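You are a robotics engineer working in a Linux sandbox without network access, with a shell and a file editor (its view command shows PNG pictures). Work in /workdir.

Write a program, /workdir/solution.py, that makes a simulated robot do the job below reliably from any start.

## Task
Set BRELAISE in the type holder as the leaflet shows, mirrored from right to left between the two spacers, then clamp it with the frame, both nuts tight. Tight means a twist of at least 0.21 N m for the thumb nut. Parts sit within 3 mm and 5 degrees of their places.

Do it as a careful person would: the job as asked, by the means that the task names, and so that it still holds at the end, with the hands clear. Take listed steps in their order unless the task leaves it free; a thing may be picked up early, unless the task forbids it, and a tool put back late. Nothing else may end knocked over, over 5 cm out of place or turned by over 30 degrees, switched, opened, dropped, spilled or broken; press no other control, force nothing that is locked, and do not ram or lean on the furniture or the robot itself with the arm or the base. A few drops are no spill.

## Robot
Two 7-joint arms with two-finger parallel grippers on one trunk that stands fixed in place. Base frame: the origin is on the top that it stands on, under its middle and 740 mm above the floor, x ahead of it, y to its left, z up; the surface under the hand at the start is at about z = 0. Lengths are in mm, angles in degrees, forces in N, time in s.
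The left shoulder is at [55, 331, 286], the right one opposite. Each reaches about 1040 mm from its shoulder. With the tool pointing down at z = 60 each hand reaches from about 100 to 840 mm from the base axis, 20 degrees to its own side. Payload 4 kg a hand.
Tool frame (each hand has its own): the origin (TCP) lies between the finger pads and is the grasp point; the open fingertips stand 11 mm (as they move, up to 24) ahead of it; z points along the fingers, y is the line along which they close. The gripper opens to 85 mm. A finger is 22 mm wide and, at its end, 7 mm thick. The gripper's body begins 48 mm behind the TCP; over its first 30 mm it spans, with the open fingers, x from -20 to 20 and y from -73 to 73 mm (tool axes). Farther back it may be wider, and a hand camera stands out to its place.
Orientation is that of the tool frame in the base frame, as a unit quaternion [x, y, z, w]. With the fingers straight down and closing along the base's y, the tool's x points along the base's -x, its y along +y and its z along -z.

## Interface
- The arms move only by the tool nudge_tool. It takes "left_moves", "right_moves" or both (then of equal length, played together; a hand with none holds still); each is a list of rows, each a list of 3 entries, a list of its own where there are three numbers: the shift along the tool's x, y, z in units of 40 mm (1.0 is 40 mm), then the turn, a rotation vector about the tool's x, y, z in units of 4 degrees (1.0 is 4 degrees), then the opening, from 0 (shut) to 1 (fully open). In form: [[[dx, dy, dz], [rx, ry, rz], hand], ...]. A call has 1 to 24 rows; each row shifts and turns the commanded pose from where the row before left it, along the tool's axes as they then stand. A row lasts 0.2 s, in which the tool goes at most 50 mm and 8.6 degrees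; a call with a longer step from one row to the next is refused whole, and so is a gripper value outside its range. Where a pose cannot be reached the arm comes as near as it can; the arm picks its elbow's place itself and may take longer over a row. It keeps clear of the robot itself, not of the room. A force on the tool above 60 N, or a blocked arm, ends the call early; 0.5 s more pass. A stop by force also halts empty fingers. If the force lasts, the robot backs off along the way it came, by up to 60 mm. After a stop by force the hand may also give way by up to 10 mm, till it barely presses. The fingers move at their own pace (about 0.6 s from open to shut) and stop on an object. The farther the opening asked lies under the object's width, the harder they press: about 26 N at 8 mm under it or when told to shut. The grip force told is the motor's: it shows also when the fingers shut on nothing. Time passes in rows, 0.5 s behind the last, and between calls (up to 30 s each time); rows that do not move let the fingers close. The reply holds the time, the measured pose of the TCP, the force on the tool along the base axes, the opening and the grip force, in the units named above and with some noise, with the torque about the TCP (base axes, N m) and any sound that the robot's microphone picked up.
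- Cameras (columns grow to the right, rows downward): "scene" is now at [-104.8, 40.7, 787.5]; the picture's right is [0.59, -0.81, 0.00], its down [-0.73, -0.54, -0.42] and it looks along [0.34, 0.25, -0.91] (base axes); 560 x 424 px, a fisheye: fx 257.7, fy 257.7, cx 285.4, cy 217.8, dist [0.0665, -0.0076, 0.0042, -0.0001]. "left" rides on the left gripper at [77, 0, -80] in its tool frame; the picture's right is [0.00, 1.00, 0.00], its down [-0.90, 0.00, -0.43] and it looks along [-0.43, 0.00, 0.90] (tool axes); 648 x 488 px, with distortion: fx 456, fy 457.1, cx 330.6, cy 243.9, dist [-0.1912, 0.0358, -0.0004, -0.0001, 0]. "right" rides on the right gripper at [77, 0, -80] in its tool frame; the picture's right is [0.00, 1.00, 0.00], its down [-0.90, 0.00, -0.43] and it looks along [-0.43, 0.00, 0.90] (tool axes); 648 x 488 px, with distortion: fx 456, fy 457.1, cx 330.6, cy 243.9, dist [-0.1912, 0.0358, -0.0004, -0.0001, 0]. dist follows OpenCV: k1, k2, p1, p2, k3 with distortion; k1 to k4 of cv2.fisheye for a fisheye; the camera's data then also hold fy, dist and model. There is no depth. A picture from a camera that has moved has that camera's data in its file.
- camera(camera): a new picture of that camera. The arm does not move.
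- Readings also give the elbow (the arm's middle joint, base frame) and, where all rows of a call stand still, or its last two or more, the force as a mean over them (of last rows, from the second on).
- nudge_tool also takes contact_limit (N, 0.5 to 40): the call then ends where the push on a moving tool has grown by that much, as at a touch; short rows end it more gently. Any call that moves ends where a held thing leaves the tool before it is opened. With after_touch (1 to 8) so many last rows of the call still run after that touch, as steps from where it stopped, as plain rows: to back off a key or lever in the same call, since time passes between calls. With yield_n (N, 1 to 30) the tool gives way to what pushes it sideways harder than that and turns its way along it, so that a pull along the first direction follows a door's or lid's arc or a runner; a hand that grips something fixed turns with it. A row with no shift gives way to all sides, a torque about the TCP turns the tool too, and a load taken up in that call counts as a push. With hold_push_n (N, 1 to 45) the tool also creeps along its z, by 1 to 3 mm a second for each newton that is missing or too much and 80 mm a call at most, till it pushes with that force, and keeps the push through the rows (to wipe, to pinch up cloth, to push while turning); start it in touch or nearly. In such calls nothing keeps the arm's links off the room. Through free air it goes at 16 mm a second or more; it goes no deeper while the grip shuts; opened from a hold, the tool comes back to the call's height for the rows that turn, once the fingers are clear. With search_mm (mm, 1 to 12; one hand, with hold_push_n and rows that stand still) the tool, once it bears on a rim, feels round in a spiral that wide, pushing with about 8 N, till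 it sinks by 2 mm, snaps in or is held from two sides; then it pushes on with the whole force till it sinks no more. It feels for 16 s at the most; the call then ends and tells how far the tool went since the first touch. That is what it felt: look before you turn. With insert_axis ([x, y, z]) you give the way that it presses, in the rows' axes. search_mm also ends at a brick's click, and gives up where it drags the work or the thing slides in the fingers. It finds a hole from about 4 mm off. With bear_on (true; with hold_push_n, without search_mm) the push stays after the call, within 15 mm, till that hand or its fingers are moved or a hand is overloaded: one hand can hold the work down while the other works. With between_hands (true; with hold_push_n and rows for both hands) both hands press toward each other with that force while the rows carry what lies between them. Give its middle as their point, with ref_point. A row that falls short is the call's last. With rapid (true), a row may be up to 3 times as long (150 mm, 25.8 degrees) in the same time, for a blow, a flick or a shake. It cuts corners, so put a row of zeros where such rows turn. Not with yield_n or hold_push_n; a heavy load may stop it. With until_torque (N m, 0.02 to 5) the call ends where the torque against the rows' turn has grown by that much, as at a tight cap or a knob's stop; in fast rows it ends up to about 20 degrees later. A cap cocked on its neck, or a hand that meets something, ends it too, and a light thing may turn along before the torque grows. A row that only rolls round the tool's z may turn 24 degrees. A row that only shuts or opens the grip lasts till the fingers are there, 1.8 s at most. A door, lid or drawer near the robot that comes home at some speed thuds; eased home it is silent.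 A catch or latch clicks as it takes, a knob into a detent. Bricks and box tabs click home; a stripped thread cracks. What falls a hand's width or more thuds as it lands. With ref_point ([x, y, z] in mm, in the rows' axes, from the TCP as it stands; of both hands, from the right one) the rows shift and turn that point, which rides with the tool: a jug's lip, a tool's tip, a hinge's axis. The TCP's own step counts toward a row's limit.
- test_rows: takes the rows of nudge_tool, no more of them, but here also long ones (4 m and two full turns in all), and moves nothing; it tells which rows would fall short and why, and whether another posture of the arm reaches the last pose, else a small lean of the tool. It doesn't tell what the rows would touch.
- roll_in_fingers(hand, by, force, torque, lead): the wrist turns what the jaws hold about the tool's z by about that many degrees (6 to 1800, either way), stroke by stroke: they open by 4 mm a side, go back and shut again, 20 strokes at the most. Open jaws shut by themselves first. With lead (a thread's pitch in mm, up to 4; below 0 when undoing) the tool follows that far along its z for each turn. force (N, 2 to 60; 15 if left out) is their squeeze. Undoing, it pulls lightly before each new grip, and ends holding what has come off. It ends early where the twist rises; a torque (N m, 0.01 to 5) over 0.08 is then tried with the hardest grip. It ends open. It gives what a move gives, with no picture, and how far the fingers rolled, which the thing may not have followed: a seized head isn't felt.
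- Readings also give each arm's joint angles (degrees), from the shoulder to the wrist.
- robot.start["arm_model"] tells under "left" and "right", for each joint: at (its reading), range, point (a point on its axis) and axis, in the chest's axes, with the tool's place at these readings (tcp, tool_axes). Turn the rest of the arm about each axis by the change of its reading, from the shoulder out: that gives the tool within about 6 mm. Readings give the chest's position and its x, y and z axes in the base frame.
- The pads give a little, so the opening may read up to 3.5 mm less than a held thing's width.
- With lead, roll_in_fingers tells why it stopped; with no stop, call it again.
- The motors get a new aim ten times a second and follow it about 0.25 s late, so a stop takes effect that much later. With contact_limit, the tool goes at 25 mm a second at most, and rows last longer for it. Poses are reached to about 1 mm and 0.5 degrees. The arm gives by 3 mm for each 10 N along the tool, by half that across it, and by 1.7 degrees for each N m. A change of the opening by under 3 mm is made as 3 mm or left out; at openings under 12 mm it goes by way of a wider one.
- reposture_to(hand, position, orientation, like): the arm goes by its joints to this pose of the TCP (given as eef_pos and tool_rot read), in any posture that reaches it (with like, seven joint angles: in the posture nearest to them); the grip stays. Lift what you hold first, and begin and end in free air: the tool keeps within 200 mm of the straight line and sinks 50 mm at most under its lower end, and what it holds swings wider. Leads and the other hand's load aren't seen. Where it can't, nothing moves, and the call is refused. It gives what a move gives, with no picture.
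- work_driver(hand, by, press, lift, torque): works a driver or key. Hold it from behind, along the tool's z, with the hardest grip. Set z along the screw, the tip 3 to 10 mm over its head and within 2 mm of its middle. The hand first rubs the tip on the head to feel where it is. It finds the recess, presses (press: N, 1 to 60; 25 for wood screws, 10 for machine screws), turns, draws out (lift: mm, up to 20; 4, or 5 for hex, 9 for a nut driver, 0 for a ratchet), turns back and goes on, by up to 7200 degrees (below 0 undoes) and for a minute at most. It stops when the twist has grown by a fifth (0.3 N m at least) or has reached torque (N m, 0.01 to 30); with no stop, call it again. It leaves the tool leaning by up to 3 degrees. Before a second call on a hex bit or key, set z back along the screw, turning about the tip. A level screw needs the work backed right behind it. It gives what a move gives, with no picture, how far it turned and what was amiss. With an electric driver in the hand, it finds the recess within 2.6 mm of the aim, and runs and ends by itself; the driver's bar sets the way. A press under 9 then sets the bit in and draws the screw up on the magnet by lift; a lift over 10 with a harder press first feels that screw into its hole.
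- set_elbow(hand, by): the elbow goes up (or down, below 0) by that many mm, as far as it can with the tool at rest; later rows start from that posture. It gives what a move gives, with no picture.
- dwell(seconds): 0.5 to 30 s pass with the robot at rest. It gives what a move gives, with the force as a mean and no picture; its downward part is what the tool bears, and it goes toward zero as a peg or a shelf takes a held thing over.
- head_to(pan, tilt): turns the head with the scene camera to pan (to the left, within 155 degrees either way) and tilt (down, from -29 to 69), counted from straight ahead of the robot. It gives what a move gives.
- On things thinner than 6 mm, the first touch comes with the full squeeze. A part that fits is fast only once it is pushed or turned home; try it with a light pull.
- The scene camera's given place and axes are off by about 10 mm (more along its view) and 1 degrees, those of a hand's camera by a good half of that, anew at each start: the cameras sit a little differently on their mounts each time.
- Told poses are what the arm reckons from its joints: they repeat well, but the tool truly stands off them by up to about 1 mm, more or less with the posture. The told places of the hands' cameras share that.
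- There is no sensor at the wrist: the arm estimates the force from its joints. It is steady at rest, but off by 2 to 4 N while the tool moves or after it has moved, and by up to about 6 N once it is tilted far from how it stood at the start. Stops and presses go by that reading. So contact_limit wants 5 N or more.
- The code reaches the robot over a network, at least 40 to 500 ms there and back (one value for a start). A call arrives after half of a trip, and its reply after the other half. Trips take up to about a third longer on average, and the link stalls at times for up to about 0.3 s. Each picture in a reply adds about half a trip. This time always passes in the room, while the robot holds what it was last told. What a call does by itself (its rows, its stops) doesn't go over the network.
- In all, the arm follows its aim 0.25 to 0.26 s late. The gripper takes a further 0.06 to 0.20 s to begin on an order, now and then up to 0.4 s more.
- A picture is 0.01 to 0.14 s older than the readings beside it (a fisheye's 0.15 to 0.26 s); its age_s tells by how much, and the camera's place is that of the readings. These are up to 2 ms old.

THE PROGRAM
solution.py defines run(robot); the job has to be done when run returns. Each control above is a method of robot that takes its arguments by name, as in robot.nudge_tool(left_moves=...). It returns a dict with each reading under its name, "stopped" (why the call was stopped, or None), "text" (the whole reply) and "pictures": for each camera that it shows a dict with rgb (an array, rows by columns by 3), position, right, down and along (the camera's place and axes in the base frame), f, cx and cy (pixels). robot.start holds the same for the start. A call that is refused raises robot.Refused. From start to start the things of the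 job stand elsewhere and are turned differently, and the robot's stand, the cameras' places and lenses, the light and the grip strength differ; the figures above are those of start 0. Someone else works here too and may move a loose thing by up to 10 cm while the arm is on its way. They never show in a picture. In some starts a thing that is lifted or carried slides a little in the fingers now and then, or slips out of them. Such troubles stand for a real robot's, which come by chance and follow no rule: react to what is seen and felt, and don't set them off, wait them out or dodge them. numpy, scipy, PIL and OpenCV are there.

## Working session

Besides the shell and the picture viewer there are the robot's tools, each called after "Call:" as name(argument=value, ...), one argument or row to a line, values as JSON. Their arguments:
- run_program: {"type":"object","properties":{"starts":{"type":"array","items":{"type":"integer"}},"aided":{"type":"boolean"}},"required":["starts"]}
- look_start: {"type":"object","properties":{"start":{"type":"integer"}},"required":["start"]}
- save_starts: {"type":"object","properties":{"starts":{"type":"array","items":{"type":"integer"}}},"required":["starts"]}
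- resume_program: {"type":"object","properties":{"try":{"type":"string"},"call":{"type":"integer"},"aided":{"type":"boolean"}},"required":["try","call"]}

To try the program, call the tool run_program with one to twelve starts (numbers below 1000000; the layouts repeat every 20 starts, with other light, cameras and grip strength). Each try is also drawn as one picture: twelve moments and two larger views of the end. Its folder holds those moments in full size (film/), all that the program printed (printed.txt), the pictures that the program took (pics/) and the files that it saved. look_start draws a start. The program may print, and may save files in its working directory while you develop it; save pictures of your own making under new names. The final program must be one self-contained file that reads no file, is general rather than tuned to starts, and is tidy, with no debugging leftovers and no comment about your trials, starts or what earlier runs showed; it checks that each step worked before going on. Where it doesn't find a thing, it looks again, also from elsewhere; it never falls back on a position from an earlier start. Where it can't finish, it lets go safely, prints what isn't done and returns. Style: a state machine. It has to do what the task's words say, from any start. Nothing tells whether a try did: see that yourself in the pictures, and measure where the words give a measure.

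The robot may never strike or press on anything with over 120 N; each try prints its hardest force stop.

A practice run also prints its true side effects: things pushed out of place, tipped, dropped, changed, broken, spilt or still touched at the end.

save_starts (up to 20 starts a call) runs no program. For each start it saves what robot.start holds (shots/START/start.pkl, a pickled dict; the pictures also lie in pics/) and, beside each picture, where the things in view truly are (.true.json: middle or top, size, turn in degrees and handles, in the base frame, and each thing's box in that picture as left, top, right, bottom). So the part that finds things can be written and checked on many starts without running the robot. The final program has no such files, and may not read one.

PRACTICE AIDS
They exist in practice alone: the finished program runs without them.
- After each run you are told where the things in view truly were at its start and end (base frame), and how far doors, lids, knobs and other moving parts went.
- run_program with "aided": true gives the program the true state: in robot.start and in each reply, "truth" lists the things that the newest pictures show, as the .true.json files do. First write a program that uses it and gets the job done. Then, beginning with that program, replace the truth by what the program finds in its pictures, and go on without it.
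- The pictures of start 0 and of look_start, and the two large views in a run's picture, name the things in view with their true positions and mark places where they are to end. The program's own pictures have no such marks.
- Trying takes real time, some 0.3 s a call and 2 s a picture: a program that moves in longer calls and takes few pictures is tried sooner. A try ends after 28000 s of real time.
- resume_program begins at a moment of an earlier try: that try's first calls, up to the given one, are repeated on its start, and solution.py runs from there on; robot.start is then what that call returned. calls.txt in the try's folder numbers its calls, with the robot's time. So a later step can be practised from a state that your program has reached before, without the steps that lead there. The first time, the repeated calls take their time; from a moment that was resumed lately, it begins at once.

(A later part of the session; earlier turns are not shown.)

View /tmp/end0.png

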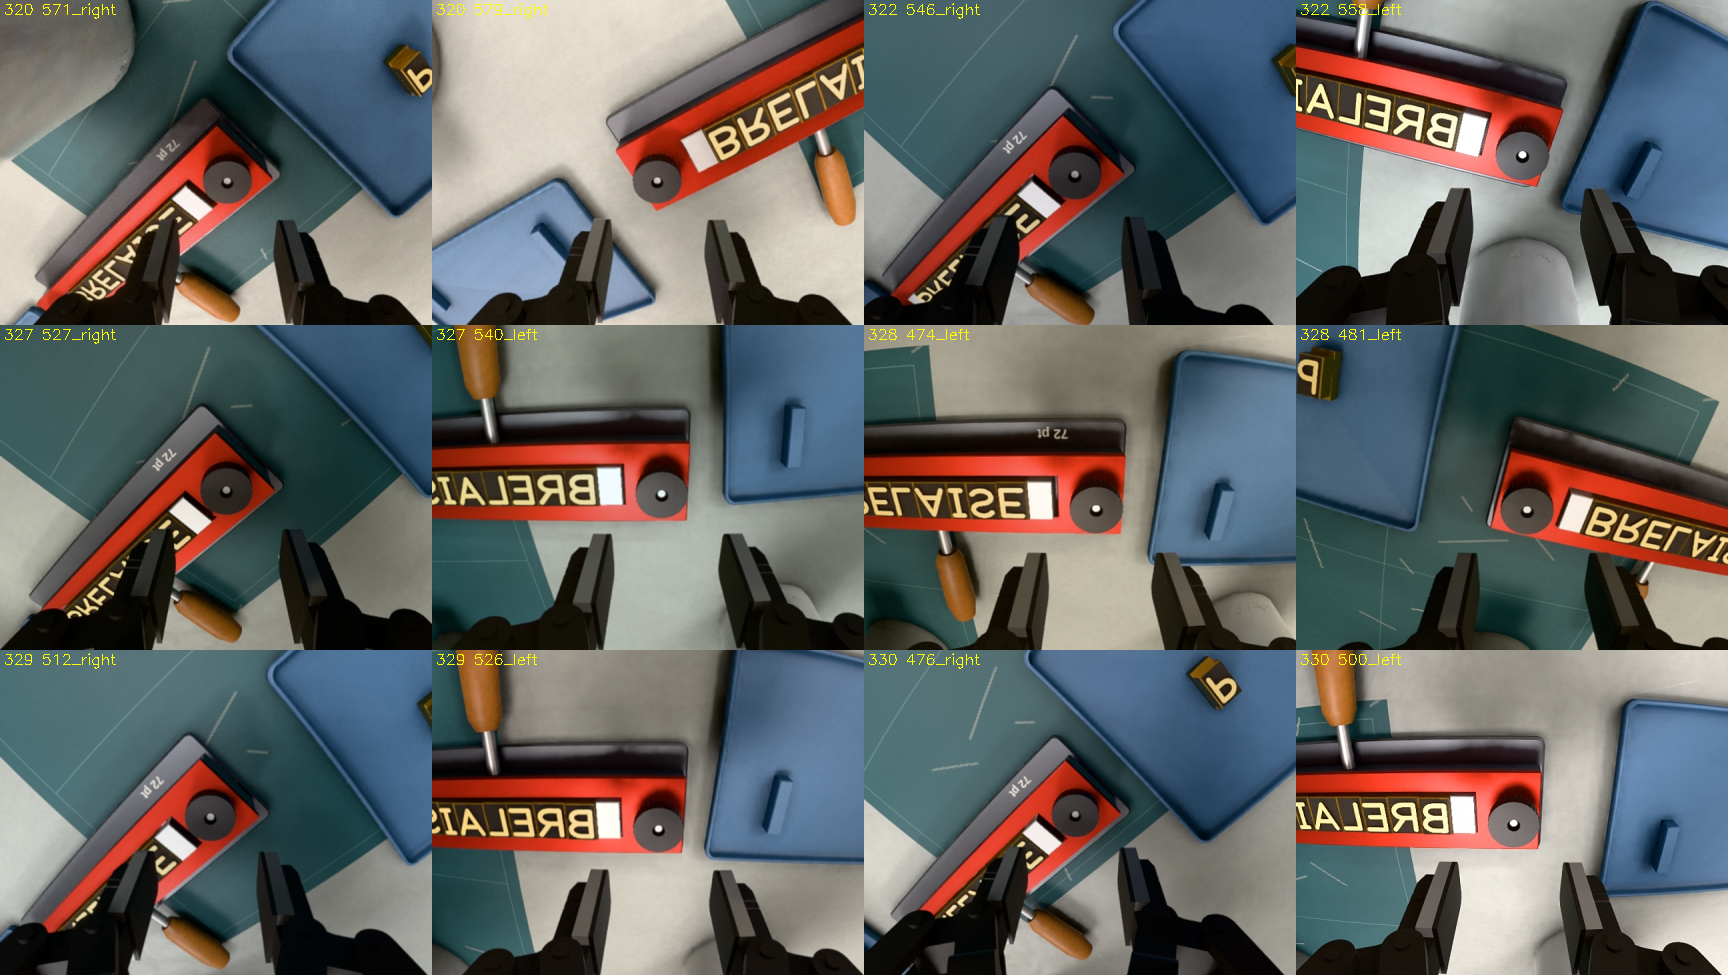

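View /tmp/end1.png

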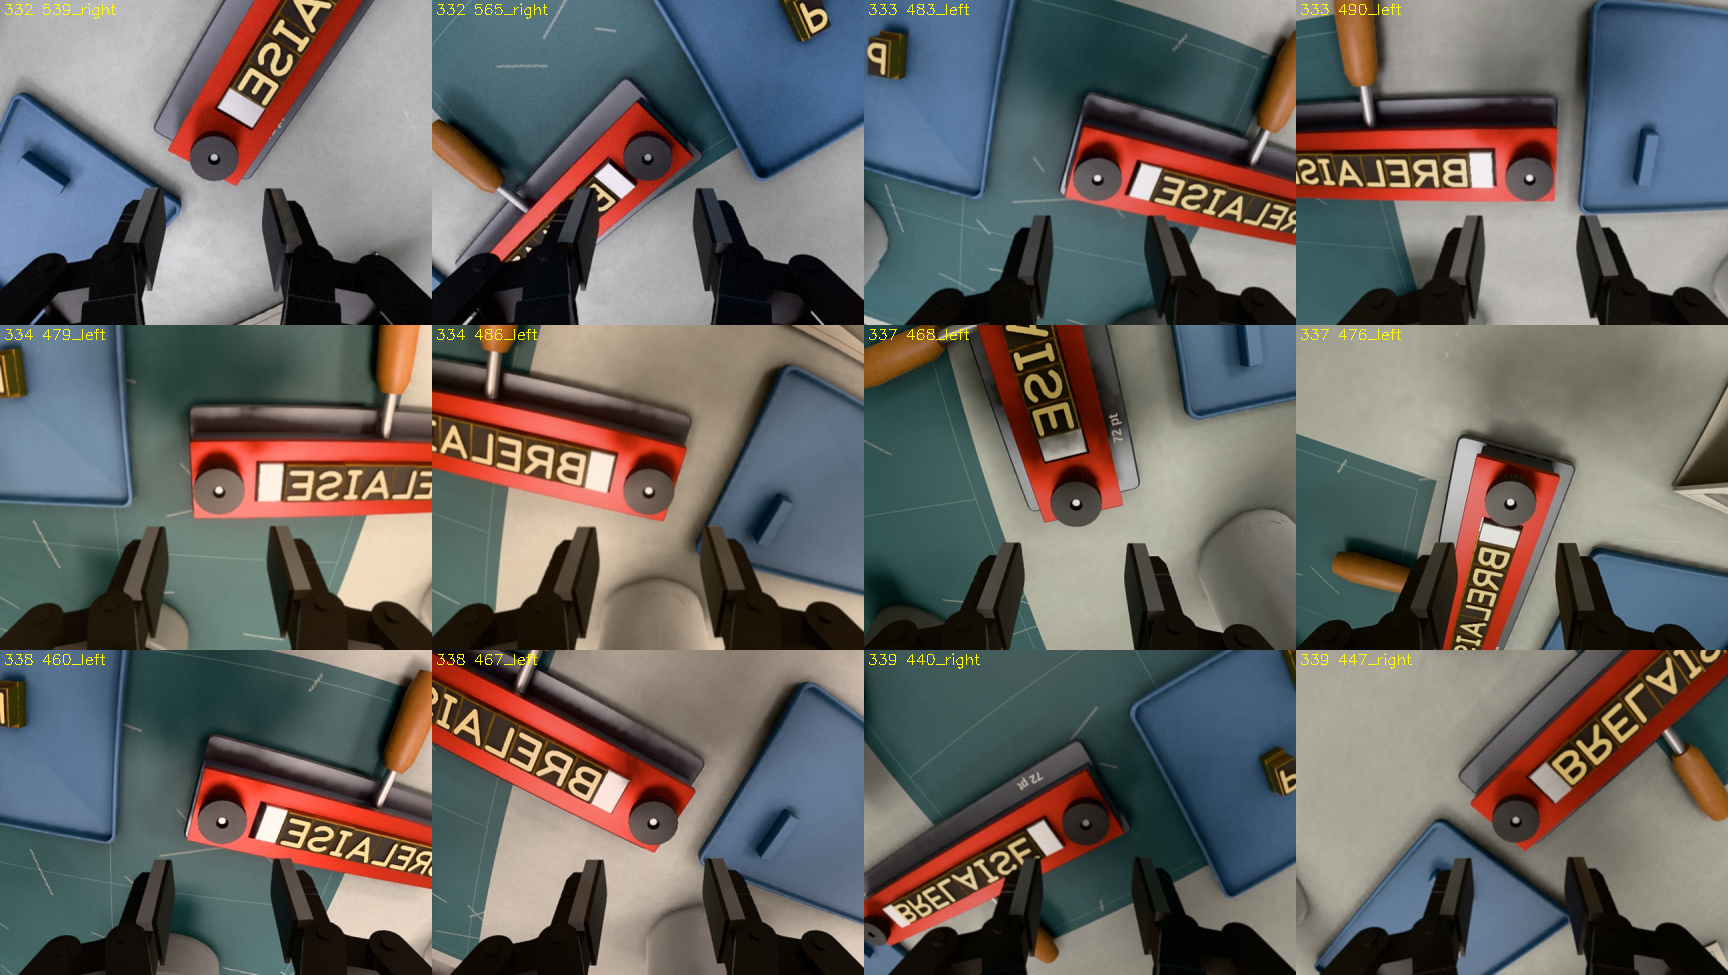

